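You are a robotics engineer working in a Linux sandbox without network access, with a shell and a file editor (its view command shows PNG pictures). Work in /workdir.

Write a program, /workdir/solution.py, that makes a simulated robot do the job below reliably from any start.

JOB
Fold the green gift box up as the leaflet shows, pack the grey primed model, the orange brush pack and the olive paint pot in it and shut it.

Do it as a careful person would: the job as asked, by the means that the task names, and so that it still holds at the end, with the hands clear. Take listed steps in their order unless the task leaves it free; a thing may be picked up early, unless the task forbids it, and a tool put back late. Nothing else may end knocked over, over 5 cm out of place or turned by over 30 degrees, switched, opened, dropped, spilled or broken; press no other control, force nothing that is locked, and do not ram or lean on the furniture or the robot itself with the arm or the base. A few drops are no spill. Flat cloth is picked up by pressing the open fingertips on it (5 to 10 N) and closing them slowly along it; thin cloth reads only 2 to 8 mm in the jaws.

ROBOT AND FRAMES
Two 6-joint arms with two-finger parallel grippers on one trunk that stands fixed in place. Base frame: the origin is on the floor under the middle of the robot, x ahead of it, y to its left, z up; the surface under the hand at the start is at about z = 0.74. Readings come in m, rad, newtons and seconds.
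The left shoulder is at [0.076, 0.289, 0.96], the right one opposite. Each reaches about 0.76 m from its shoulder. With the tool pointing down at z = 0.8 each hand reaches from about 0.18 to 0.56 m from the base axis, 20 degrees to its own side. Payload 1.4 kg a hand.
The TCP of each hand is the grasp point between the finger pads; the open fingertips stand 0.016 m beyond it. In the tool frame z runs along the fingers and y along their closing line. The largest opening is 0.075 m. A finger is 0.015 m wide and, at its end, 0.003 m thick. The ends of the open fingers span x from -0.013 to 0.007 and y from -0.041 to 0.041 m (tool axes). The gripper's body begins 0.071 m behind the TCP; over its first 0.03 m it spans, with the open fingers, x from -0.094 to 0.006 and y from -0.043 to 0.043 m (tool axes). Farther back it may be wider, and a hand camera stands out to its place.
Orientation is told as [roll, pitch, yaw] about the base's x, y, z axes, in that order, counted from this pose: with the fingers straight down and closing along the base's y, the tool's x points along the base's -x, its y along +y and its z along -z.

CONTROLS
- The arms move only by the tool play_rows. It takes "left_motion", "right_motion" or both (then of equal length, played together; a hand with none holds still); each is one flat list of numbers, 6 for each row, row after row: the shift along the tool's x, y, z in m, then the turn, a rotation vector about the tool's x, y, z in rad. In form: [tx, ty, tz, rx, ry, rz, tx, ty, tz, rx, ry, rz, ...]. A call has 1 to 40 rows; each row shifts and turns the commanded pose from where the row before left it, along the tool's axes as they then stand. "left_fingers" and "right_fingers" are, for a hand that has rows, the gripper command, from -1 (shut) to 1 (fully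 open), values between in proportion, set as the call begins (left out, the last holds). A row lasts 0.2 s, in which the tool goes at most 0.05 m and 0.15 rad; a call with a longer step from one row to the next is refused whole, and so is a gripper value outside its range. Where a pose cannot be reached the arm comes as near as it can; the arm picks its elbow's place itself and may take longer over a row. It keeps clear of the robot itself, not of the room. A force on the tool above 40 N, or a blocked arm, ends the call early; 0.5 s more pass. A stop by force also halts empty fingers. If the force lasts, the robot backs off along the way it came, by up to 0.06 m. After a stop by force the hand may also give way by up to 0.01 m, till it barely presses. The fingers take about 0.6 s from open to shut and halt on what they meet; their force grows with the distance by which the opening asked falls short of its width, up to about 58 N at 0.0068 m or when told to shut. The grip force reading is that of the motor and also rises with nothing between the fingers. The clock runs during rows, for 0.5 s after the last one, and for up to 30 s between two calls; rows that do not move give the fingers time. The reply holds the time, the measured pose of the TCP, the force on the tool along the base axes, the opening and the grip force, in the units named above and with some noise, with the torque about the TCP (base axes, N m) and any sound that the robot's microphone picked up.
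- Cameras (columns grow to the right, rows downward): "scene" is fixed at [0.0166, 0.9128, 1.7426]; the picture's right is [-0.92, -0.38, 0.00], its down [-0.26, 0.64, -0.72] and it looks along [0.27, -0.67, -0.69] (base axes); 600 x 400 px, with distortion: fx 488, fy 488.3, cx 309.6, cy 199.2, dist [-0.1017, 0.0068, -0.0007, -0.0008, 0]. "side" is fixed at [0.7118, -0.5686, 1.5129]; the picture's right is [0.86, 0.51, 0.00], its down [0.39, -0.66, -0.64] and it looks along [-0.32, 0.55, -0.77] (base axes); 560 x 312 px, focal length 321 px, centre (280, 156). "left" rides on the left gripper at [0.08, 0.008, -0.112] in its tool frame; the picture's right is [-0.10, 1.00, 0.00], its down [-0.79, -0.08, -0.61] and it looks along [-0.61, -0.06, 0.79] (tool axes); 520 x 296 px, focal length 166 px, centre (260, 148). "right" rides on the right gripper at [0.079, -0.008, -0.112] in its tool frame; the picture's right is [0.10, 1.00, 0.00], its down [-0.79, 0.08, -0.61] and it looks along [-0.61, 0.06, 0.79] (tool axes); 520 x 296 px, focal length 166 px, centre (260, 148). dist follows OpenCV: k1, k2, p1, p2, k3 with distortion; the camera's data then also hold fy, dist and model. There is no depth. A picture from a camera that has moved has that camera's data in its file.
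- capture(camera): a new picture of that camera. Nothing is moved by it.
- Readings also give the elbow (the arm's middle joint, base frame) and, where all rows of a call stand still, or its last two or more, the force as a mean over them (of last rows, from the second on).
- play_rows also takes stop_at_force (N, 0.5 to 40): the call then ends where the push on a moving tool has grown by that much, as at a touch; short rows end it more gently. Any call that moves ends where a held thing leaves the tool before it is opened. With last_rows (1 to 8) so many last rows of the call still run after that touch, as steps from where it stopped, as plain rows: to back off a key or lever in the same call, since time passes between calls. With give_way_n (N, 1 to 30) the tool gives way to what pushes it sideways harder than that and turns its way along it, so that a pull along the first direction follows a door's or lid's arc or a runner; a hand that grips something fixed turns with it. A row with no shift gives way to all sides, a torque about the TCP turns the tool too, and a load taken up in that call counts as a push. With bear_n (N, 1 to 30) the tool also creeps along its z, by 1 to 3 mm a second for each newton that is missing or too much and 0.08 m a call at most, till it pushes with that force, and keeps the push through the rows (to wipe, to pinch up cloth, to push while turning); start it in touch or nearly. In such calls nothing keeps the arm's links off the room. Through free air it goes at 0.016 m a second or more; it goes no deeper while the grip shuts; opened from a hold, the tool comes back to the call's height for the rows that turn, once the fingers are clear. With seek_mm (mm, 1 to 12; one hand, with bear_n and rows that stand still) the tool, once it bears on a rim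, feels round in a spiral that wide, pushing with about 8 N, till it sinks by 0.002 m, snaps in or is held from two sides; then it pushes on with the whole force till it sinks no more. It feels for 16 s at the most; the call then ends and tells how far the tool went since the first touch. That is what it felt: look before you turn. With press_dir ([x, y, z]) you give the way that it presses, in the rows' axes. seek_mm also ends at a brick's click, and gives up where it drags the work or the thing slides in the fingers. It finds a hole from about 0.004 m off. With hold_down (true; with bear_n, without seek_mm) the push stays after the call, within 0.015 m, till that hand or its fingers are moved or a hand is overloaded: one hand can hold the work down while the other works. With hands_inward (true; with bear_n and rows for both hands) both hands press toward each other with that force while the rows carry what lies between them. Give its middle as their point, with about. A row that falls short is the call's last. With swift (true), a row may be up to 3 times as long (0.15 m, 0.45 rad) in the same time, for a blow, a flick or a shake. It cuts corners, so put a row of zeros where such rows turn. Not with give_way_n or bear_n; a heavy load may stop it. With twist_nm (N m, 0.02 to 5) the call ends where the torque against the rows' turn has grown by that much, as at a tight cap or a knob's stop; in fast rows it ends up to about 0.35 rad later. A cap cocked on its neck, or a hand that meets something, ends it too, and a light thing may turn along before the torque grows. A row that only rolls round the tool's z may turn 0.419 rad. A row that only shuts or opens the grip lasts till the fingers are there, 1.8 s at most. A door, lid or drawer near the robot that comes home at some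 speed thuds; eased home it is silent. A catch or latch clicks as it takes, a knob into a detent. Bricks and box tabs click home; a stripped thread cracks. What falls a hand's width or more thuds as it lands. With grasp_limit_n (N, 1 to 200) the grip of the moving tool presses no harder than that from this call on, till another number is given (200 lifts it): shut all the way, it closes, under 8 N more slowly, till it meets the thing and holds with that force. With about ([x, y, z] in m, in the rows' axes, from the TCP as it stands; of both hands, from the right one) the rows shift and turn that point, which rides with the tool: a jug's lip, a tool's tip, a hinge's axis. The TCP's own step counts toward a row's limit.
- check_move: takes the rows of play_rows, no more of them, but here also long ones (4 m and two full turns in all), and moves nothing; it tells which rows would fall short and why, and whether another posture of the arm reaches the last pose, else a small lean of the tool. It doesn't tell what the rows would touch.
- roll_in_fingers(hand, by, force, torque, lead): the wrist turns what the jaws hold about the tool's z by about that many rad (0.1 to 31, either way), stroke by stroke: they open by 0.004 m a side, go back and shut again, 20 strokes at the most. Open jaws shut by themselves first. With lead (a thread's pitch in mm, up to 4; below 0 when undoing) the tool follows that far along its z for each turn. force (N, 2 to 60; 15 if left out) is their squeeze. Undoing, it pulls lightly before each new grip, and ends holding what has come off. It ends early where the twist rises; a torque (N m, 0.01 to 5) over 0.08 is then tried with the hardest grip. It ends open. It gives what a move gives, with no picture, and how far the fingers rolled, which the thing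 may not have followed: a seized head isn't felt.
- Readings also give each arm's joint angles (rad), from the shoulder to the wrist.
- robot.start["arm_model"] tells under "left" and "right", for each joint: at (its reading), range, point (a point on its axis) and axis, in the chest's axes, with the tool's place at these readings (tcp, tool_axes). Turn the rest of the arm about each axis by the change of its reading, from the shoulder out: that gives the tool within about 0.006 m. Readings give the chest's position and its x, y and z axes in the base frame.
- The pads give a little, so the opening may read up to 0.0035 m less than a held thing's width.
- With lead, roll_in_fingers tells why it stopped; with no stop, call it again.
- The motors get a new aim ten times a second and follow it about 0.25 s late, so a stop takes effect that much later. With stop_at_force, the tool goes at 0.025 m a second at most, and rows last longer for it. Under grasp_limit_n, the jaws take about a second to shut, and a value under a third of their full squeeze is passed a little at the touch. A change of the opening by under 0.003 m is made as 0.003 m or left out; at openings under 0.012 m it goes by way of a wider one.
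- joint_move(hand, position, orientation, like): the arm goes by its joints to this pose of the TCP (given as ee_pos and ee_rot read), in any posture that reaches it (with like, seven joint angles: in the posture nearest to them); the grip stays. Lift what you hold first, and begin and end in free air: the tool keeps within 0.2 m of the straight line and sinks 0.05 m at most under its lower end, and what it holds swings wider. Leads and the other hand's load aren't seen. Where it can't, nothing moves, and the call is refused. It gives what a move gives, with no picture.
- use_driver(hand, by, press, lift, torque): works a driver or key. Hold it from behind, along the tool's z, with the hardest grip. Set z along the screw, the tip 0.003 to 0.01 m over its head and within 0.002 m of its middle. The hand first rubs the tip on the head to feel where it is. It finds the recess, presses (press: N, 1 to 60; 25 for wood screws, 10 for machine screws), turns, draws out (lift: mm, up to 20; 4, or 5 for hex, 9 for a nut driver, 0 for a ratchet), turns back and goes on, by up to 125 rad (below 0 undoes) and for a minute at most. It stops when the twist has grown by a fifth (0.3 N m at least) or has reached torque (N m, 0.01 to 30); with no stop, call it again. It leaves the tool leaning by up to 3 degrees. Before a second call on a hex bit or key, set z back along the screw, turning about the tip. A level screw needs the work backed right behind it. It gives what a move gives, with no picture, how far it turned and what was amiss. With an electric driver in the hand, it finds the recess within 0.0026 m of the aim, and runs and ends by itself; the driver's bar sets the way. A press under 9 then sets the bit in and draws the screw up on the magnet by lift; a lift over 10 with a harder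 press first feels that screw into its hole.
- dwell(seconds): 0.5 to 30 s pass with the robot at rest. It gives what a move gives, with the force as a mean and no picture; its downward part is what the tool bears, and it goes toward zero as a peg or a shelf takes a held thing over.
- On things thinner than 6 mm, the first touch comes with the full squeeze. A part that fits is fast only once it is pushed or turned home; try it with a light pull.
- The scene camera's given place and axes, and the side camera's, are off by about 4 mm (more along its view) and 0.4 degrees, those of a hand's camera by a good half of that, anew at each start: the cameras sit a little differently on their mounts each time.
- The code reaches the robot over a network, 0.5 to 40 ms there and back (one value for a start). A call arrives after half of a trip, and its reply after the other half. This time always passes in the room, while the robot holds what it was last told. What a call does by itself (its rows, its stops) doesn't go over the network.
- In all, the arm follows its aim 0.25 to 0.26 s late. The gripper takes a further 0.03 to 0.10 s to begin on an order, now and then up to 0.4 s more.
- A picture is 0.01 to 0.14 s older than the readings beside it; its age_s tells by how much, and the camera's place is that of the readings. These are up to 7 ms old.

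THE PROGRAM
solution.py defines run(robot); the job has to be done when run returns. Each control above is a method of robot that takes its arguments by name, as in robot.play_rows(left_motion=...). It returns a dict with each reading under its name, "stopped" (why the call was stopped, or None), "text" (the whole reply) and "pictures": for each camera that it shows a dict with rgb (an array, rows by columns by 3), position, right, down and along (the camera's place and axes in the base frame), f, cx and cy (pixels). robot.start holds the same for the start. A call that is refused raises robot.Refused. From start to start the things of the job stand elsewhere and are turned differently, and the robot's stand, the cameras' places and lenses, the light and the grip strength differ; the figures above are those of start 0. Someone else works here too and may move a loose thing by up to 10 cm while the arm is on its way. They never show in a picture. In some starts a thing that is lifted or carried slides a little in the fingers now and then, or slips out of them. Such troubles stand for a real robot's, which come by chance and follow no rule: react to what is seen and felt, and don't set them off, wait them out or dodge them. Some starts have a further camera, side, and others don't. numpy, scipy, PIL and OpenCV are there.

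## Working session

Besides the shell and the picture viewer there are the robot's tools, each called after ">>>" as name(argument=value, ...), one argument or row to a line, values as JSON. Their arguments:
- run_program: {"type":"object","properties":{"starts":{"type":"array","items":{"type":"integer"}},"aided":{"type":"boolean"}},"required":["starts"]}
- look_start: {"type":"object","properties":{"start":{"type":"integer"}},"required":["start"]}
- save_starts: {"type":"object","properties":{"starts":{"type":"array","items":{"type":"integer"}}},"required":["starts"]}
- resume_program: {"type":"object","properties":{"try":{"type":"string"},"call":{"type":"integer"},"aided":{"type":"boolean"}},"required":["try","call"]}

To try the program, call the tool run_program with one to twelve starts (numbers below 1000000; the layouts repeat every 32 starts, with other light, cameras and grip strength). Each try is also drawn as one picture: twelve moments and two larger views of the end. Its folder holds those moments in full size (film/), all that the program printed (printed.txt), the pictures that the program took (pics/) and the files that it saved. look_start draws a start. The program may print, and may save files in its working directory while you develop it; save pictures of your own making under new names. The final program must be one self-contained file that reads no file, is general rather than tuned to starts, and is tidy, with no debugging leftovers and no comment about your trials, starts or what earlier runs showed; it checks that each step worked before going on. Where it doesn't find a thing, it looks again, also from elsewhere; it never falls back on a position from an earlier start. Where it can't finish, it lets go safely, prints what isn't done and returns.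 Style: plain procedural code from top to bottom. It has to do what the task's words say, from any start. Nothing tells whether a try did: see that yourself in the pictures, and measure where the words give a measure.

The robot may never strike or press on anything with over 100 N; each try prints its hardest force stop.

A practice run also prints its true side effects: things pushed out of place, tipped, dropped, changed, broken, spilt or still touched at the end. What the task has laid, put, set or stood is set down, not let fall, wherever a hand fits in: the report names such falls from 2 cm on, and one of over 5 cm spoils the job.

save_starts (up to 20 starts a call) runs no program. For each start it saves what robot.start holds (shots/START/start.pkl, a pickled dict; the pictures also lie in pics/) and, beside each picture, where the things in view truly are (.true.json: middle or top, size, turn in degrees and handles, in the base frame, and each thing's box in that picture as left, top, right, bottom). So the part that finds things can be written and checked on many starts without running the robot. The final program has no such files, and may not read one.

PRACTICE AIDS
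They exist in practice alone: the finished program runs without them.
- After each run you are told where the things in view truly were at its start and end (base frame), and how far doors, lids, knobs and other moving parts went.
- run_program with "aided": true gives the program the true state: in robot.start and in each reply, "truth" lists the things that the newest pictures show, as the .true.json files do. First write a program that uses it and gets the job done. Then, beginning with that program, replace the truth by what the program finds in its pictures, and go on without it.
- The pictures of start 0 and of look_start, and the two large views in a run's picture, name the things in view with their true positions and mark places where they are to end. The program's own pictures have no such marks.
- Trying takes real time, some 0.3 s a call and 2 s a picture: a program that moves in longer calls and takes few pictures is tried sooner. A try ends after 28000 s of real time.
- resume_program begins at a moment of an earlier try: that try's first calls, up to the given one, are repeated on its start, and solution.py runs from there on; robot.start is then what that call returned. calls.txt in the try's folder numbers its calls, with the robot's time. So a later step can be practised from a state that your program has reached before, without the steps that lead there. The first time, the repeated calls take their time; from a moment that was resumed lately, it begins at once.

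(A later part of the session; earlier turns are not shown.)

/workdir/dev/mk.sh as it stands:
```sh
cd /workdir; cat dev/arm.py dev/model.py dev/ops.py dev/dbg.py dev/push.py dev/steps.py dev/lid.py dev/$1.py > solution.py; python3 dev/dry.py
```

```bash
cd /workdir; ls runs | tail -4; for d in runs/09[2-5]*; do echo $d; grep -E '##|!!|>>' $d/log.txt | cut -c1-170; done
```

```text
092_start0
092_start11
092_start2
092_start3
runs/092_start0
0s ## 0 get_ready call 0 real 0
108s !! GiveUp the flat blank was not found ['take_bearings:1163']
runs/092_start11
0s ## 0 get_ready call 0 real 0
37s ## 1 clear_table call 24 real 39
118s ## 2 place_blank call 78 real 109
230s ## 3 fold_sides call 134 real 210
474s ## 4 fold_ears call 232 real 454
710s ## 5 fold_front call 324 real 731
820s ## 6 lock_front call 370 real 871
  >> play_rows 868.6 heard: click, click
878s ## 7 fold_back call 396 real 940
946s ## 8 fold_lid call 419 real 1053
1196s ## 9 pack_items call 559 real 1385
1293s ## 10 shut_box call 628 real 1470
runs/092_start2
0s ## 0 get_ready call 0 real 0
36s ## 1 clear_table call 24 real 36
122s ## 2 place_blank call 78 real 109
346s ## 3 fold_sides call 183 real 323
  >> play_rows 386.6 stops so far: 1, the hardest at 40 N
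  >> play_rows 386.6 stopped in row 1 (right hand): the force on the tool passed its limit at 40 N (the readings are from after the stop); the commanded pose is now the m
387s !! Miss stopped in row 1 (right hand): the force on the tool passed its limit at 40 N (the readings are from after the stop); the commanded pose is now the measured 
  >> joint_move 387.4 stops so far: 1, the hardest at 40 N
  >> play_rows 388.7 stops so far: 1, the hardest at 40 N
  >> play_rows 390.5 stops so far: 1, the hardest at 40 N
  >> play_rows 392.0 stops so far: 1, the hardest at 40 N
  >> play_rows 395.0 stops so far: 1, the hardest at 40 N
  >> play_rows 396.3 stops so far: 1, the hardest at 40 N
  >> play_rows 401.7 stops so far: 1, the hardest at 40 N
  >> play_rows 404.7 stops so far: 1, the hardest at 40 N
  >> play_rows 408.9 stops so far: 1, the hardest at 40 N
  >> play_rows 413.0 stops so far: 1, the hardest at 40 N
  >> play_rows 418.6 stops so far: 1, the hardest at 40 N
  >> play_rows 419.6 stops so far: 1, the hardest at 40 N
  >> play_rows 420.6 stops so far: 1, the hardest at 40 N
  >> play_rows 422.1 stops so far: 1, the hardest at 40 N
  >> play_rows 424.7 stops so far: 1, the hardest at 40 N
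  >> play_rows 426.8 stops so far: 1, the hardest at 40 N
  >> play_rows 434.2 stops so far: 1, the hardest at 40 N
  >> play_rows 437.5 stops so far: 1, the hardest at 40 N
  >> play_rows 439.1 stops so far: 1, the hardest at 40 N
  >> play_rows 440.2 stops so far: 1, the hardest at 40 N
  >> play_rows 440.9 stops so far: 1, the hardest at 40 N
  >> play_rows 442.5 stops so far: 1, the hardest at 40 N
  >> play_rows 444.2 stops so far: 1, the hardest at 40 N
444s !! Miss the fingers missed the card ['raise_far_side:1607', 'grip_card:1573']
  >> play_rows 445.6 stops so far: 1, the hardest at 40 N
  >> play_rows 447.3 stops so far: 1, the hardest at 40 N
  >> play_rows 448.6 stops so far: 1, the hardest at 40 N
  >> play_rows 451.8 stops so far: 1, the hardest at 40 N
  >> play_rows 453.2 stops so far: 1, the hardest at 40 N
  >> play_rows 458.6 stops so far: 1, the hardest at 40 N
  >> play_rows 461.6 stops so far: 1, the hardest at 40 N
  >> play_rows 465.8 stops so far: 1, the hardest at 40 N
  >> play_rows 471.8 stops so far: 1, the hardest at 40 N
  >> play_rows 472.8 stops so far: 1, the hardest at 40 N
  >> play_rows 473.7 stops so far: 1, the hardest at 40 N
  >> play_rows 475.2 stops so far: 1, the hardest at 40 N
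  >> play_rows 478.8 stops so far: 1, the hardest at 40 N
  >> play_rows 479.8 stops so far: 1, the hardest at 40 N
  >> play_rows 480.9 stops so far: 1, the hardest at 40 N
  >> play_rows 482.8 stops so far: 1, the hardest at 40 N
  >> play_rows 489.8 stops so far: 1, the hardest at 40 N
  >> play_rows 494.8 stops so far: 1, the hardest at 40 N
  >> play_rows 498.6 stops so far: 1, the hardest at 40 N
  >> play_rows 502.5 stops so far: 1, the hardest at 40 N
  >> play_rows 507.9 stops so far: 1, the hardest at 40 N
  >> play_rows 508.9 stops so far: 1, the hardest at 40 N
  >> play_rows 509.9 stops so far: 1, the hardest at 40 N
  >> play_rows 511.5 stops so far: 1, the hardest at 40 N
  >> play_rows 514.3 stops so far: 1, the hardest at 40 N
  >> play_rows 516.4 stops so far: 1, the hardest at 40 N
  >> play_rows 523.8 stops so far: 1, the hardest at 40 N
  >> play_rows 527.1 stops so far: 1, the hardest at 40 N
  >> play_rows 528.9 stops so far: 1, the hardest at 40 N
  >> play_rows 530.0 stops so far: 1, the hardest at 40 N
  >> play_rows 530.7 stops so far: 1, the hardest at 40 N
  >> play_rows 532.3 stops so far: 1, the hardest at 40 N
  >> play_rows 534.0 stops so far: 1, the hardest at 40 N
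534s !! Miss the fingers missed the card ['raise_far_side:1607', 'grip_card:1573']
  >> play_rows 535.4 stops so far: 1, the hardest at 40 N
  >> play_rows 537.1 stops so far: 1, the hardest at 40 N
  >> play_rows 538.4 stops so far: 1, the hardest at 40 N
  >> play_rows 541.6 stops so far: 1, the hardest at 40 N
  >> play_rows 543.0 stops so far: 1, the hardest at 40 N
  >> play_rows 548.1 stops so far: 1, the hardest at 40 N
  >> play_rows 551.1 stops so far: 1, the hardest at 40 N
  >> play_rows 555.4 stops so far: 1, the hardest at 40 N
  >> play_rows 561.4 stops so far: 1, the hardest at 40 N
  >> play_rows 562.5 stops so far: 1, the hardest at 40 N
  >> play_rows 563.3 stops so far: 1, the hardest at 40 N
  >> play_rows 564.6 stops so far: 1, the hardest at 40 N
  >> play_rows 568.2 stops so far: 1, the hardest at 40 N
  >> play_rows 569.2 stops so far: 1, the hardest at 40 N
  >> play_rows 570.2 stops so far: 1, the hardest at 40 N
  >> play_rows 572.1 stops so far: 1, the hardest at 40 N
  >> play_rows 578.2 stops so far: 1, the hardest at 40 N
  >> play_rows 583.3 stops so far: 1, the hardest at 40 N
  >> play_rows 587.1 stops so far: 1, the hardest at 40 N
  >> play_rows 592.7 stops so far: 1, the hardest at 40 N
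  >> play_rows 593.8 stops so far: 1, the hardest at 40 N
  >> play_rows 594.5 stops so far: 1, the hardest at 40 N
  >> play_rows 596.0 stops so far: 1, the hardest at 40 N
  >> play_rows 599.6 stops so far: 1, the hardest at 40 N
  >> play_rows 600.6 stops so far: 1, the hardest at 40 N
  >> play_rows 601.6 stops so far: 1, the hardest at 40 N
  >> play_rows 603.5 stops so far: 1, the hardest at 40 N
  >> play_rows 608.1 stops so far: 1, the hardest at 40 N
  >> play_rows 613.1 stops so far: 1, the hardest at 40 N
  >> play_rows 616.9 stops so far: 1, the hardest at 40 N
  >> play_rows 622.9 stops so far: 1, the hardest at 40 N
  >> play_rows 623.9 stops so far: 1, the hardest at 40 N
  >> play_rows 624.6 stops so far: 1, the hardest at 40 N
  >> play_rows 626.2 stops so far: 1, the hardest at 40 N
  >> play_rows 629.8 stops so far: 1, the hardest at 40 N
  >> play_rows 630.8 stops so far: 1, the hardest at 40 N
  >> play_rows 632.0 stops so far: 1, the hardest at 40 N
  >> play_rows 633.9 stops so far: 1, the hardest at 40 N
  >> play_rows 638.0 stops so far: 1, the hardest at 40 N
  >> play_rows 643.0 stops so far: 1, the hardest at 40 N
  >> play_rows 646.9 stops so far: 1, the hardest at 40 N
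  >> play_rows 652.3 stops so far: 1, the hardest at 40 N
  >> play_rows 653.3 stops so far: 1, the hardest at 40 N
  >> play_rows 654.0 stops so far: 1, the hardest at 40 N
  >> play_rows 655.5 stops so far: 1, the hardest at 40 N
  >> play_rows 659.1 stops so far: 1, the hardest at 40 N
  >> play_rows 660.1 stops so far: 1, the hardest at 40 N
  >> play_rows 661.1 stops so far: 1, the hardest at 40 N
  >> play_rows 663.0 stops so far: 1, the hardest at 40 N
  >> play_rows 667.3 stops so far: 1, the hardest at 40 N
  >> play_rows 672.3 stops so far: 1, the hardest at 40 N
  >> play_rows 676.2 stops so far: 1, the hardest at 40 N
  >> play_rows 681.8 stops so far: 1, the hardest at 40 N
  >> play_rows 682.9 stops so far: 1, the hardest at 40 N
  >> play_rows 683.6 stops so far: 1, the hardest at 40 N
  >> play_rows 685.2 stops so far: 1, the hardest at 40 N
  >> play_rows 688.8 stops so far: 1, the hardest at 40 N
  >> play_rows 689.8 stops so far: 1, the hardest at 40 N
  >> play_rows 690.7 stops so far: 1, the hardest at 40 N
  >> play_rows 692.7 stops so far: 1, the hardest at 40 N
  >> play_rows 696.8 stops so far: 1, the hardest at 40 N
  >> play_rows 701.9 stops so far: 1, the hardest at 40 N
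  >> play_rows 705.7 stops so far: 1, the hardest at 40 N
  >> play_rows 711.2 stops so far: 1, the hardest at 40 N
  >> play_rows 712.2 stops so far: 1, the hardest at 40 N
  >> play_rows 713.0 stops so far: 1, the hardest at 40 N
  >> play_rows 714.5 stops so far: 1, the hardest at 40 N
  >> play_rows 718.1 stops so far: 1, the hardest at 40 N
  >> play_rows 719.1 stops so far: 1, the hardest at 40 N
  >> play_rows 720.1 stops so far: 1, the hardest at 40 N
  >> play_rows 722.0 stops so far: 1, the hardest at 40 N
  >> play_rows 726.2 stops so far: 1, the hardest at 40 N
  >> play_rows 731.2 stops so far: 1, the hardest at 40 N
  >> play_rows 735.0 stops so far: 1, the hardest at 40 N
  >> play_rows 740.8 stops so far: 1, the hardest at 40 N
  >> play_rows 741.8 stops so far: 1, the hardest at 40 N
  >> play_rows 742.5 stops so far: 1, the hardest at 40 N
  >> play_rows 744.1 stops so far: 1, the hardest at 40 N
  >> play_rows 747.7 stops so far: 1, the hardest at 40 N
  >> play_rows 748.7 stops so far: 1, the hardest at 40 N
  >> play_rows 749.6 stops so far: 1, the hardest at 40 N
  >> play_rows 751.6 stops so far: 1, the hardest at 40 N
  >> play_rows 755.7 stops so far: 1, the hardest at 40 N
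  >> play_rows 760.8 stops so far: 1, the hardest at 40 N
  >> play_rows 764.6 stops so far: 1, the hardest at 40 N
  >> play_rows 770.1 stops so far: 1, the hardest at 40 N
  >> play_rows 771.1 stops so far: 1, the hardest at 40 N
  >> play_rows 771.9 stops so far: 1, the hardest at 40 N
  >> play_rows 773.4 stops so far: 1, the hardest at 40 N
  >> play_rows 777.0 stops so far: 1, the hardest at 40 N
  >> play_rows 778.0 stops so far: 1, the hardest at 40 N
  >> play_rows 779.0 stops so far: 1, the hardest at 40 N
  >> play_rows 780.9 stops so far: 1, the hardest at 40 N
  >> play_rows 785.0 stops so far: 1, the hardest at 40 N
  >> play_rows 790.0 stops so far: 1, the hardest at 40 N
  >> play_rows 793.9 stops so far: 1, the hardest at 40 N
  >> play_rows 799.4 stops so far: 1, the hardest at 40 N
  >> play_rows 800.4 stops so far: 1, the hardest at 40 N
  >> play_rows 801.1 stops so far: 1, the hardest at 40 N
  >> play_rows 802.7 stops so far: 1, the hardest at 40 N
  >> play_rows 806.2 stops so far: 1, the hardest at 40 N
  >> play_rows 807.3 stops so far: 1, the hardest at 40 N
  >> play_rows 808.2 stops so far: 1, the hardest at 40 N
  >> play_rows 810.1 stops so far: 1, the hardest at 40 N
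  >> play_rows 814.3 stops so far: 1, the hardest at 40 N
  >> play_rows 819.3 stops so far: 1, the hardest at 40 N
  >> play_rows 823.2 stops so far: 1, the hardest at 40 N
  >> play_rows 828.5 stops so far: 1, the hardest at 40 N
  >> play_rows 829.5 stops so far: 1, the hardest at 40 N
  >> play_rows 830.2 stops so far: 1, the hardest at 40 N
  >> play_rows 831.8 stops so far: 1, the hardest at 40 N
  >> play_rows 835.3 stops so far: 1, the hardest at 40 N
  >> play_rows 836.3 stops so far: 1, the hardest at 40 N
  >> play_rows 837.3 stops so far: 1, the hardest at 40 N
  >> play_rows 839.2 stops so far: 1, the hardest at 40 N
  >> play_rows 843.4 stops so far: 1, the hardest at 40 N
  >> play_rows 848.4 stops so far: 1, the hardest at 40 N
  >> play_rows 852.2 stops so far: 1, the hardest at 40 N
  >> play_rows 858.2 stops so far: 1, the hardest at 40 N
  >> play_rows 859.2 stops so far: 1, the hardest at 40 N
  >> play_rows 860.0 stops so far: 1, the hardest at 40 N
  >> play_rows 861.5 stops so far: 1, the hardest at 40 N
  >> play_rows 865.2 stops so far: 1, the hardest at 40 N
  >> play_rows 866.2 stops so far: 1, the hardest at 40 N
  >> play_rows 867.1 stops so far: 1, the hardest at 40 N
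  >> play_rows 869.1 stops so far: 1, the hardest at 40 N
  >> play_rows 873.2 stops so far: 1, the hardest at 40 N
  >> play_rows 878.2 stops so far: 1, the hardest at 40 N
  >> play_rows 882.2 stops so far: 1, the hardest at 40 N
  >> play_rows 887.6 stops so far: 1, the hardest at 40 N
  >> play_rows 888.6 stops so far: 1, the hardest at 40 N
  >> play_rows 889.4 stops so far: 1, the hardest at 40 N
  >> play_rows 890.9 stops so far: 1, the hardest at 40 N
  >> play_rows 894.5 stops so far: 1, the hardest at 40 N
  >> play_rows 895.5 stops so far: 1, the hardest at 40 N
  >> play_rows 896.5 stops so far: 1, the hardest at 40 N
  >> play_rows 898.4 stops so far: 1, the hardest at 40 N
  >> play_rows 902.6 stops so far: 1, the hardest at 40 N
  >> play_rows 907.6 stops so far: 1, the hardest at 40 N
  >> play_rows 911.4 stops so far: 1, the hardest at 40 N
  >> play_rows 917.0 stops so far: 1, the hardest at 40 N
  >> play_rows 918.0 stops so far: 1, the hardest at 40 N
  >> play_rows 918.8 stops so far: 1, the hardest at 40 N
  >> play_rows 920.3 stops so far: 1, the hardest at 40 N
  >> play_rows 923.9 stops so far: 1, the hardest at 40 N
  >> play_rows 924.9 stops so far: 1, the hardest at 40 N
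  >> play_rows 925.9 stops so far: 1, the hardest at 40 N
  >> play_rows 927.8 stops so far: 1, the hardest at 40 N
  >> play_rows 931.9 stops so far: 1, the hardest at 40 N
  >> play_rows 936.9 stops so far: 1, the hardest at 40 N
  >> play_rows 940.8 stops so far: 1, the hardest at 40 N
  >> play_rows 946.3 stops so far: 1, the hardest at 40 N
  >> play_rows 947.3 stops so far: 1, the hardest at 40 N
  >> play_rows 948.1 stops so far: 1, the hardest at 40 N
  >> play_rows 949.6 stops so far: 1, the hardest at 40 N
  >> play_rows 953.2 stops so far: 1, the hardest at 40 N
  >> play_rows 954.2 stops so far: 1, the hardest at 40 N
  >> play_rows 955.2 stops so far: 1, the hardest at 40 N
  >> play_rows 957.1 stops so far: 1, the hardest at 40 N
  >> play_rows 961.3 stops so far: 1, the hardest at 40 N
  >> play_rows 966.3 stops so far: 1, the hardest at 40 N
  >> play_rows 970.1 stops so far: 1, the hardest at 40 N
  >> play_rows 975.4 stops so far: 1, the hardest at 40 N
  >> play_rows 976.5 stops so far: 1, the hardest at 40 N
  >> play_rows 977.2 stops so far: 1, the hardest at 40 N
  >> play_rows 978.7 stops so far: 1, the hardest at 40 N
  >> play_rows 982.3 stops so far: 1, the hardest at 40 N
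  >> play_rows 983.4 stops so far: 1, the hardest at 40 N
  >> play_rows 984.3 stops so far: 1, the hardest at 40 N
  >> play_rows 986.3 stops so far: 1, the hardest at 40 N
  >> play_rows 990.4 stops so far: 1, the hardest at 40 N
  >> play_rows 995.4 stops so far: 1, the hardest at 40 N
  >> play_rows 999.3 stops so far: 1, the hardest at 40 N
  >> play_rows 1005.1 stops so far: 1, the hardest at 40 N
  >> play_rows 1006.2 stops so far: 1, the hardest at 40 N
  >> play_rows 1006.9 stops so far: 1, the hardest at 40 N
  >> play_rows 1008.5 stops so far: 1, the hardest at 40 N
  >> play_rows 1012.0 stops so far: 1, the hardest at 40 N
  >> play_rows 1013.1 stops so far: 1, the hardest at 40 N
  >> play_rows 1014.0 stops so far: 1, the hardest at 40 N
  >> play_rows 1016.0 stops so far: 1, the hardest at 40 N
  >> play_rows 1020.1 stops so far: 1, the hardest at 40 N
  >> play_rows 1025.2 stops so far: 1, the hardest at 40 N
  >> play_rows 1029.0 stops so far: 1, the hardest at 40 N
  >> play_rows 1034.7 stops so far: 1, the hardest at 40 N
  >> play_rows 1035.7 stops so far: 1, the hardest at 40 N
  >> play_rows 1036.4 stops so far: 1, the hardest at 40 N
  >> play_rows 1038.0 stops so far: 1, the hardest at 40 N
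  >> play_rows 1041.6 stops so far: 1, the hardest at 40 N
  >> play_rows 1042.6 stops so far: 1, the hardest at 40 N
  >> play_rows 1043.5 stops so far: 1, the hardest at 40 N
  >> play_rows 1045.5 stops so far: 1, the hardest at 40 N
  >> play_rows 1049.6 stops so far: 1, the hardest at 40 N
  >> play_rows 1054.6 stops so far: 1, the hardest at 40 N
  >> play_rows 1058.5 stops so far: 1, the hardest at 40 N
  >> play_rows 1064.0 stops so far: 1, the hardest at 40 N
  >> play_rows 1065.1 stops so far: 1, the hardest at 40 N
  >> play_rows 1065.8 stops so far: 1, the hardest at 40 N
  >> play_rows 1067.4 stops so far: 1, the hardest at 40 N
  >> play_rows 1071.0 stops so far: 1, the hardest at 40 N
  >> play_rows 1072.0 stops so far: 1, the hardest at 40 N
  >> play_rows 1073.0 stops so far: 1, the hardest at 40 N
  >> play_rows 1074.9 stops so far: 1, the hardest at 40 N
  >> play_rows 1079.1 stops so far: 1, the hardest at 40 N
  >> play_rows 1084.1 stops so far: 1, the hardest at 40 N
  >> play_rows 1087.9 stops so far: 1, the hardest at 40 N
  >> play_rows 1093.4 stops so far: 1, the hardest at 40 N
  >> play_rows 1094.4 stops so far: 1, the hardest at 40 N
  >> play_rows 1095.1 stops so far: 1, the hardest at 40 N
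  >> play_rows 1096.7 stops so far: 1, the hardest at 40 N
  >> play_rows 1100.3 stops so far: 1, the hardest at 40 N
  >> play_rows 1101.3 stops so far: 1, the hardest at 40 N
  >> play_rows 1102.2 stops so far: 1, the hardest at 40 N
  >> play_rows 1104.2 stops so far: 1, the hardest at 40 N
  >> play_rows 1108.3 stops so far: 1, the hardest at 40 N
  >> play_rows 1113.4 stops so far: 1, the hardest at 40 N
  >> play_rows 1117.2 stops so far: 1, the hardest at 40 N
  >> play_rows 1122.6 stops so far: 1, the hardest at 40 N
  >> play_rows 1123.6 stops so far: 1, the hardest at 40 N
  >> play_rows 1124.3 stops so far: 1, the hardest at 40 N
  >> play_rows 1125.9 stops so far: 1, the hardest at 40 N
  >> play_rows 1129.5 stops so far: 1, the hardest at 40 N
  >> play_rows 1130.5 stops so far: 1, the hardest at 40 N
  >> play_rows 1131.4 stops so far: 1, the hardest at 40 N
  >> play_rows 1133.4 stops so far: 1, the hardest at 40 N
  >> play_rows 1137.5 stops so far: 1, the hardest at 40 N
  >> play_rows 1142.6 stops so far: 1, the hardest at 40 N
  >> play_rows 1146.4 stops so far: 1, the hardest at 40 N
  >> play_rows 1152.1 stops so far: 1, the hardest at 40 N
  >> play_rows 1153.2 stops so far: 1, the hardest at 40 N
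  >> play_rows 1153.9 stops so far: 1, the hardest at 40 N
  >> play_rows 1155.5 stops so far: 1, the hardest at 40 N
  >> play_rows 1159.1 stops so far: 1, the hardest at 40 N
  >> play_rows 1160.2 stops so far: 1, the hardest at 40 N
  >> play_rows 1161.1 stops so far: 1, the hardest at 40 N
  >> play_rows 1163.0 stops so far: 1, the hardest at 40 N
  >> play_rows 1167.2 stops so far: 1, the hardest at 40 N
  >> play_rows 1172.2 stops so far: 1, the hardest at 40 N
  >> play_rows 1176.0 stops so far: 1, the hardest at 40 N
  >> play_rows 1181.6 stops so far: 1, the hardest at 40 N
  >> play_rows 1182.6 stops so far: 1, the hardest at 40 N
  >> play_rows 1183.4 stops so far: 1, the hardest at 40 N
  >> play_rows 1184.9 stops so far: 1, the hardest at 40 N
  >> play_rows 1188.5 stops so far: 1, the hardest at 40 N
  >> play_rows 1189.5 stops so far: 1, the hardest at 40 N
  >> play_rows 1190.5 stops so far: 1, the hardest at 40 N
  >> play_rows 1192.4 stops so far: 1, the hardest at 40 N
  >> play_rows 1196.6 stops so far: 1, the hardest at 40 N
  >> play_rows 1201.6 stops so far: 1, the hardest at 40 N
  >> play_rows 1205.4 stops so far: 1, the hardest at 40 N
  >> play_rows 1211.0 stops so far: 1, the hardest at 40 N
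  >> play_rows 1212.1 stops so far: 1, the hardest at 40 N
  >> play_rows 1212.8 stops so far: 1, the hardest at 40 N
  >> play_rows 1214.4 stops so far: 1, the hardest at 40 N
  >> play_rows 1218.0 stops so far: 1, the hardest at 40 N
  >> play_rows 1219.0 stops so far: 1, the hardest at 40 N
  >> play_rows 1219.9 stops so far: 1, the hardest at 40 N
  >> play_rows 1221.9 stops so far: 1, the hardest at 40 N
  >> play_rows 1226.0 stops so far: 1, the hardest at 40 N
  >> play_rows 1231.0 stops so far: 1, the hardest at 40 N
  >> play_rows 1234.9 stops so far: 1, the hardest at 40 N
  >> play_rows 1240.7 stops so far: 1, the hardest at 40 N
  >> play_rows 1241.7 stops so far: 1, the hardest at 40 N
  >> play_rows 1242.5 stops so far: 1, the hardest at 40 N
  >> play_rows 1244.0 stops so far: 1, the hardest at 40 N
  >> play_rows 1247.6 stops so far: 1, the hardest at 40 N
  >> play_rows 1248.6 stops so far: 1, the hardest at 40 N
  >> play_rows 1249.5 stops so far: 1, the hardest at 40 N
  >> play_rows 1251.5 stops so far: 1, the hardest at 40 N
  >> play_rows 1255.7 stops so far: 1, the hardest at 40 N
  >> play_rows 1260.8 stops so far: 1, the hardest at 40 N
  >> play_rows 1264.6 stops so far: 1, the hardest at 40 N
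  >> play_rows 1270.1 stops so far: 1, the hardest at 40 N
  >> play_rows 1271.1 stops so far: 1, the hardest at 40 N
  >> play_rows 1271.9 stops so far: 1, the hardest at 40 N
  >> play_rows 1273.4 stops so far: 1, the hardest at 40 N
  >> play_rows 1277.0 stops so far: 1, the hardest at 40 N
  >> play_rows 1278.0 stops so far: 1, the hardest at 40 N
  >> play_rows 1278.9 stops so far: 1, the hardest at 40 N
  >> play_rows 1280.9 stops so far: 1, the hardest at 40 N
  >> play_rows 1285.0 stops so far: 1, the hardest at 40 N
  >> play_rows 1290.0 stops so far: 1, the hardest at 40 N
  >> play_rows 1293.9 stops so far: 1, the hardest at 40 N
  >> play_rows 1299.4 stops so far: 1, the hardest at 40 N
  >> play_rows 1300.4 stops so far: 1, the hardest at 40 N
  >> play_rows 1301.1 stops so far: 1, the hardest at 40 N
  >> play_rows 1302.7 stops so far: 1, the hardest at 40 N
  >> play_rows 1306.3 stops so far: 1, the hardest at 40 N
  >> play_rows 1307.3 stops so far: 1, the hardest at 40 N
  >> play_rows 1308.2 stops so far: 1, the hardest at 40 N
  >> play_rows 1310.2 stops so far: 1, the hardest at 40 N
  >> play_rows 1314.3 stops so far: 1, the hardest at 40 N
  >> play_rows 1319.3 stops so far: 1, the hardest at 40 N
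  >> play_rows 1323.2 stops so far: 1, the hardest at 40 N
  >> play_rows 1328.7 stops so far: 1, the hardest at 40 N
  >> play_rows 1329.7 stops so far: 1, the hardest at 40 N
  >> play_rows 1330.4 stops so far: 1, the hardest at 40 N
  >> play_rows 1332.0 stops so far: 1, the hardest at 40 N
  >> play_rows 1335.6 stops so far: 1, the hardest at 40 N
  >> play_rows 1336.6 stops so far: 1, the hardest at 40 N
  >> play_rows 1337.6 stops so far: 1, the hardest at 40 N
  >> play_rows 1339.6 stops so far: 1, the hardest at 40 N
  >> play_rows 1343.7 stops so far: 1, the hardest at 40 N
  >> play_rows 1348.7 stops so far: 1, the hardest at 40 N
  >> play_rows 1352.6 stops so far: 1, the hardest at 40 N
  >> play_rows 1358.1 stops so far: 1, the hardest at 40 N
  >> play_rows 1359.1 stops so far: 1, the hardest at 40 N
  >> play_rows 1359.9 stops so far: 1, the hardest at 40 N
  >> play_rows 1361.4 stops so far: 1, the hardest at 40 N
  >> play_rows 1365.0 stops so far: 1, the hardest at 40 N
  >> play_rows 1366.0 stops so far: 1, the hardest at 40 N
  >> play_rows 1367.0 stops so far: 1, the hardest at 40 N
  >> play_rows 1369.1 stops so far: 1, the hardest at 40 N
  >> play_rows 1373.2 stops so far: 1, the hardest at 40 N
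  >> play_rows 1378.2 stops so far: 1, the hardest at 40 N
  >> play_rows 1382.1 stops so far: 1, the hardest at 40 N
  >> play_rows 1387.6 stops so far: 1, the hardest at 40 N
  >> play_rows 1388.7 stops so far: 1, the hardest at 40 N
  >> play_rows 1389.4 stops so far: 1, the hardest at 40 N
  >> play_rows 1390.9 stops so far: 1, the hardest at 40 N
  >> play_rows 1394.5 stops so far: 1, the hardest at 40 N
  >> play_rows 1395.6 stops so far: 1, the hardest at 40 N
  >> play_rows 1396.5 stops so far: 1, the hardest at 40 N
  >> play_rows 1398.4 stops so far: 1, the hardest at 40 N
  >> play_rows 1402.6 stops so far: 1, the hardest at 40 N
  >> play_rows 1407.6 stops so far: 1, the hardest at 40 N
  >> play_rows 1411.5 stops so far: 1, the hardest at 40 N
  >> play_rows 1416.9 stops so far: 1, the hardest at 40 N
  >> play_rows 1418.0 stops so far: 1, the hardest at 40 N
  >> play_rows 1418.7 stops so far: 1, the hardest at 40 N
  >> play_rows 1420.2 stops so far: 1, the hardest at 40 N
  >> play_rows 1423.8 stops so far: 1, the hardest at 40 N
  >> play_rows 1424.8 stops so far: 1, the hardest at 40 N
  >> play_rows 1425.8 stops so far: 1, the hardest at 40 N
  >> play_rows 1427.7 stops so far: 1, the hardest at 40 N
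  >> play_rows 1431.9 stops so far: 1, the hardest at 40 N
  >> play_rows 1436.9 stops so far: 1, the hardest at 40 N
  >> play_rows 1440.7 stops so far: 1, the hardest at 40 N
  >> play_rows 1444.6 stops so far: 1, the hardest at 40 N
  >> play_rows 1450.0 stops so far: 1, the hardest at 40 N
  >> play_rows 1451.0 stops so far: 1, the hardest at 40 N
  >> play_rows 1452.1 stops so far: 1, the hardest at 40 N
  >> play_rows 1453.9 stops so far: 1, the hardest at 40 N
  >> play_rows 1456.9 stops so far: 1, the hardest at 40 N
  >> play_rows 1459.2 stops so far: 1, the hardest at 40 N
  >> play_rows 1466.8 stops so far: 1, the hardest at 40 N
  >> play_rows 1470.2 stops so far: 1, the hardest at 40 N
  >> play_rows 1472.0 stops so far: 1, the hardest at 40 N
  >> play_rows 1473.1 stops so far: 1, the hardest at 40 N
  >> play_rows 1473.9 stops so far: 1, the hardest at 40 N
  >> play_rows 1475.4 stops so far: 1, the hardest at 40 N
  >> play_rows 1477.4 stops so far: 1, the hardest at 40 N
1477s !! Miss the fingers missed the card ['raise_far_side:1607', 'grip_card:1573']
  >> play_rows 1478.7 stops so far: 1, the hardest at 40 N
  >> play_rows 1480.4 stops so far: 1, the hardest at 40 N
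  >> play_rows 1481.8 stops so far: 1, the hardest at 40 N
  >> play_rows 1485.0 stops so far: 1, the hardest at 40 N
  >> play_rows 1486.5 stops so far: 1, the hardest at 40 N
  >> play_rows 1491.7 stops so far: 1, the hardest at 40 N
  >> play_rows 1494.7 stops so far: 1, the hardest at 40 N
  >> play_rows 1498.8 stops so far: 1, the hardest at 40 N
runs/092_start3
0s ## 0 get_ready call 0 real 0
36s ## 1 clear_table call 24 real 37
68s ## 2 place_blank call 42 real 62
195s ## 3 fold_sides call 100 real 173
422s ## 4 fold_ears call 186 real 400
662s ## 5 fold_front call 278 real 685
762s ## 6 lock_front call 324 real 819
  >> play_rows 808.1 heard: click, click
817s ## 7 fold_back call 349 real 887
888s ## 8 fold_lid call 372 real 995
1117s ## 9 pack_items call 500 real 1306
1185s !! Miss the paint pot is not where it was ['sight_item:1300']
1216s ## 10 shut_box call 567 real 1381
  >> play_rows 1272.2 stops so far: 1, the hardest at 40 N
  >> play_rows 1272.2 stopped in row 9 (left hand): the force on the tool passed its limit at 40 N (the readings are from after the stop); the commanded pose is now the m
1272s !! Miss stopped in row 9 (left hand): the force on the tool passed its limit at 40 N (the readings are from after the stop); the commanded pose is now the measured 
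  >> play_rows 1274.3 stops so far: 1, the hardest at 40 N
  >> joint_move 1275.0 stops so far: 1, the hardest at 40 N
  >> play_rows 1276.5 stops so far: 1, the hardest at 40 N
  >> play_rows 1277.8 stops so far: 1, the hardest at 40 N
  >> play_rows 1280.6 stops so far: 1, the hardest at 40 N
  >> play_rows 1282.2 stops so far: 1, the hardest at 40 N
  >> play_rows 1285.3 stops so far: 1, the hardest at 40 N
  >> play_rows 1288.7 stops so far: 1, the hardest at 40 N
  >> play_rows 1292.4 stops so far: 1, the hardest at 40 N
```

```bash
cd /workdir; ls; wc -l src/*.py dev/*.py tmp/lib.py; cat dev/shim.py; cat mk.sh
```

```text
dev
mk.sh
pics
runs
shots
solution.py
src
start0
tmp
   230 src/a_arm.py
    80 src/b_card.py
   228 src/c_eyes.py
   148 src/d_plan.py
   173 src/e_move.py
   138 src/f_jobs.py
   115 src/g_survey.py
   104 src/h_look.py
   179 src/i_items.py
   137 src/j_box.py
   236 src/k_fold.py
    92 src/l_main.py
   254 dev/arm.py
    60 dev/base.py
   185 dev/cal.py
    46 dev/dbg.py
    21 dev/dry.py
    17 dev/e1.py
    21 dev/e10.py
    30 dev/e11.py
    26 dev/e12.py
    14 dev/e13.py
    10 dev/e14.py
    31 dev/e15.py
    17 dev/e16.py
    24 dev/e17.py
    25 dev/e18.py
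    17 dev/e19.py
    23 dev/e2.py
     8 dev/e20.py
    12 dev/e21.py
    22 dev/e22.py
    19 dev/e23.py
    13 dev/e24.py
    31 dev/e25.py
    12 dev/e26.py
    21 dev/e27.py
    16 dev/e28.py
    12 dev/e29.py
     2 dev/e3.py
     3 dev/e30.py
    15 dev/e31.py
    13 dev/e32.py
    19 dev/e33.py
    15 dev/e34.py
     5 dev/e35.py
    15 dev/e36.py
    18 dev/e37.py
     7 dev/e38.py
    17 dev/e4.py
    24 dev/e5.py
    23 dev/e6.py
    12 dev/e7.py
    13 dev/e8.py
    26 dev/e9.py
     2 dev/kin.py
   130 dev/lid.py
    53 dev/model.py
    15 dev/mont.py
   180 dev/ops.py
   119 dev/push.py
     1 dev/r1.py
     4 dev/r2.py
    74 dev/shim.py
   106 dev/steps.py
    13 dev/t.py
    51 dev/vis.py
    84 tmp/lib.py
  3906 total


# ================= dev shim
import pickle, time, os, traceback
np.set_printoptions(precision=3, suppress=True, linewidth=200)
class Spy:
    def __init__(s, r): s.r = r; s.start = r.start; s.Refused = r.Refused; s.truth = {}; s.log = open('log.txt', 'a'); s.note(r.start); s.n = 0
    def note(s, r):
        for t in r.get('truth', []):
            s.truth[t['name'].replace('green gift box', '').strip() or 'box'] = dict(t, time=r.get('time'))
    def __getattr__(s, n):
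        def f(**k):
            r = getattr(s.r, n)(**k); s.note(r); s.n += 1; s.last = r
            for l in r.get('text', '').split('\n'):
                if l.strip() and not l.startswith(('time', 'left_', 'right_', 'chest', 'left joints', 'right joints', 'truth', 'taken')): print('  >>', n, r.get('time'), l[:200], file=s.log, flush=True)
            return r
        return f
def dump(S, name):
    pickle.dump({k: v for k, v in S.__dict__.items() if k not in ('robot', 'reply')}, open(name + '.pkl', 'wb'))
def load(robot, path):
    return SimpleNamespace(robot=robot, reply=robot.start, **pickle.load(open(path, 'rb')))
_take_view = take_view
def take_view(S, hand):
    view = _take_view(S, hand)
    os.makedirs('views', exist_ok=True)
    pickle.dump(dict(reply={k: v for k, v in S.reply.items() if k not in ('text', 'pictures', 'truth')}, shot=S.robot.last, hand=hand, command=dict(S.command), offset=dict(S.offset), mount=dict(S.mount), given=S.given_mount, box=S.box, folds=dict(S.folds),
                     creased=set(S.creased), truth=dict(S.robot.truth), white=dict(S.white)), open(f'views/{len(os.listdir("views")):03d}.pkl', 'wb'))
    return view
SHORT={'near side':'NS','far side':'FS','near front ear':'NF','far front ear':'FF','near back ear':'NB','far back ear':'FB','front wall':'FW','wall top':'WT','inner wall':'IW','back wall':'BW','lid':'LID','near wing':'NW','far wing':'FWi','flap':'FL'}
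def tname(n): return n.replace('near','left').replace('far','right').replace('wing','lid wing').replace('flap','lid flap')
def say(S, *a):
    print(f"{S.reply['time']:.0f}s", *a, file=S.robot.log, flush=True)
def report(S):
    T = S.robot.truth; s = f"box {S.box[0]:.3f} {S.box[1]:.3f} {np.degrees(wrap(S.box[2])):.0f}"
    if 'box' in T:
        s += ' off ' + str(np.r_[(S.box[:2] - T['box']['centre'][:2]) * 1e3, np.degrees(wrap(S.box[2] - np.radians(T['box']['yaw'])))].round(1))
    for n, k in SHORT.items():
        t = T.get(tname(n), {}).get('now')
        if n in S.creased or abs((t or 0) - S.folds[n]) > 14 and t is not None: s += f" {k}={S.folds[n]:.0f}" + ('' if t is None or abs(t - S.folds[n]) < 2.5 else f"({t:.0f})")
    return s
def traced(name, after=None):
    f = globals()[name]
    def g(S, *a, **k):
        if not after: say(S, name, *[x.round(3) if isinstance(x, np.ndarray) else x for x in a if isinstance(x, (str, int, np.ndarray))])
        try: r = f(S, *a, **k)
        except (Miss, GiveUp) as e:
            if not getattr(e, 'told', 0): say(S, '!!', type(e).__name__, e, [x.name + ':' + str(x.lineno) for x in traceback.extract_tb(e.__traceback__) if x.name != 'g'][:4]); e.told = 1
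            raise
        if after: say(S, ' ', name, after(S, r, *a))
        return r
    globals()[name] = g
for n in ('raise_far_side', 'raise_near_side', 'press_side', 'fold_ear', 'raise_front', 'straighten', 'roll_in', 'raise_back', 'twist', 'shut', 'slide', 'carry_item', 'rake', 'seek_item', 'move_box', 'let_go'): traced(n)
traced('look', lambda S, r: report(S))
traced('take_bearings', lambda S, r, *a: f"{len(S.rounds[-1])} {report(S)} " + str({h[0]: np.degrees(S.offset[h]).round(1).tolist() for h in SIDE}))
traced('survey', lambda S, r: f"edge {S.edge:.3f} " + str({n: p.round(3).tolist() for n, p in S.items.items()}))
traced('prepare', lambda S, r, *a: ' '.join(f'{w.hand[0]}{w.index}:{w.score:.2f}' for w in r))
traced('best_place', lambda S, r, *a: f'{r[0]:.2f} {r[1]}')
traced('sight_item', lambda S, r, h, n, sp: f'{r*1e3:.0f} {S.items[n]}')
traced('glance', lambda S, r, h: f'{r.found.sum():.0f}/{r.due.sum():.0f} {((r.box - S.box) * [1e3, 1e3, 57]).round(1)}')

_until = until; _until.__defaults__ = (4, look)
def until(S, *a, **k):
    dump(S, f"s{S.robot.n:04d}"); return _until(S, *a, **k)
def go(robot, first=0, last=99, state=None):
    robot = Spy(robot); S = load(robot, state) if state else begin(robot); t = time.time()
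    try:
        for k, stage in list(enumerate(STAGES))[first:last + 1]:
            dump(S, f'stage{k}'); say(S, f'## {k} {stage.__name__} call {robot.n} real {time.time() - t:.0f}'); stage(S)
        dump(S, f'stage{k + 1}'); let_go(S); print('done', stage.__name__, robot.n, report(S))
    except (GiveUp, Miss) as e:
        print('gave up', stage.__name__, e, report(S)); dump(S, 'end')
    except Exception:
        print(traceback.format_exc()[-600:]); dump(S, 'end')
    return S
cd /workdir; python3 - "$@" <<'P'
import glob,sys
s='\n\n'.join(open(f).read() for f in sorted(glob.glob('src/*.py')))
if len(sys.argv)>1: s+=open('dev/shim.py').read()+open(f'dev/{sys.argv[1]}.py').read()
open('solution.py','w').write(s); compile(s,'solution.py','exec')
P
```

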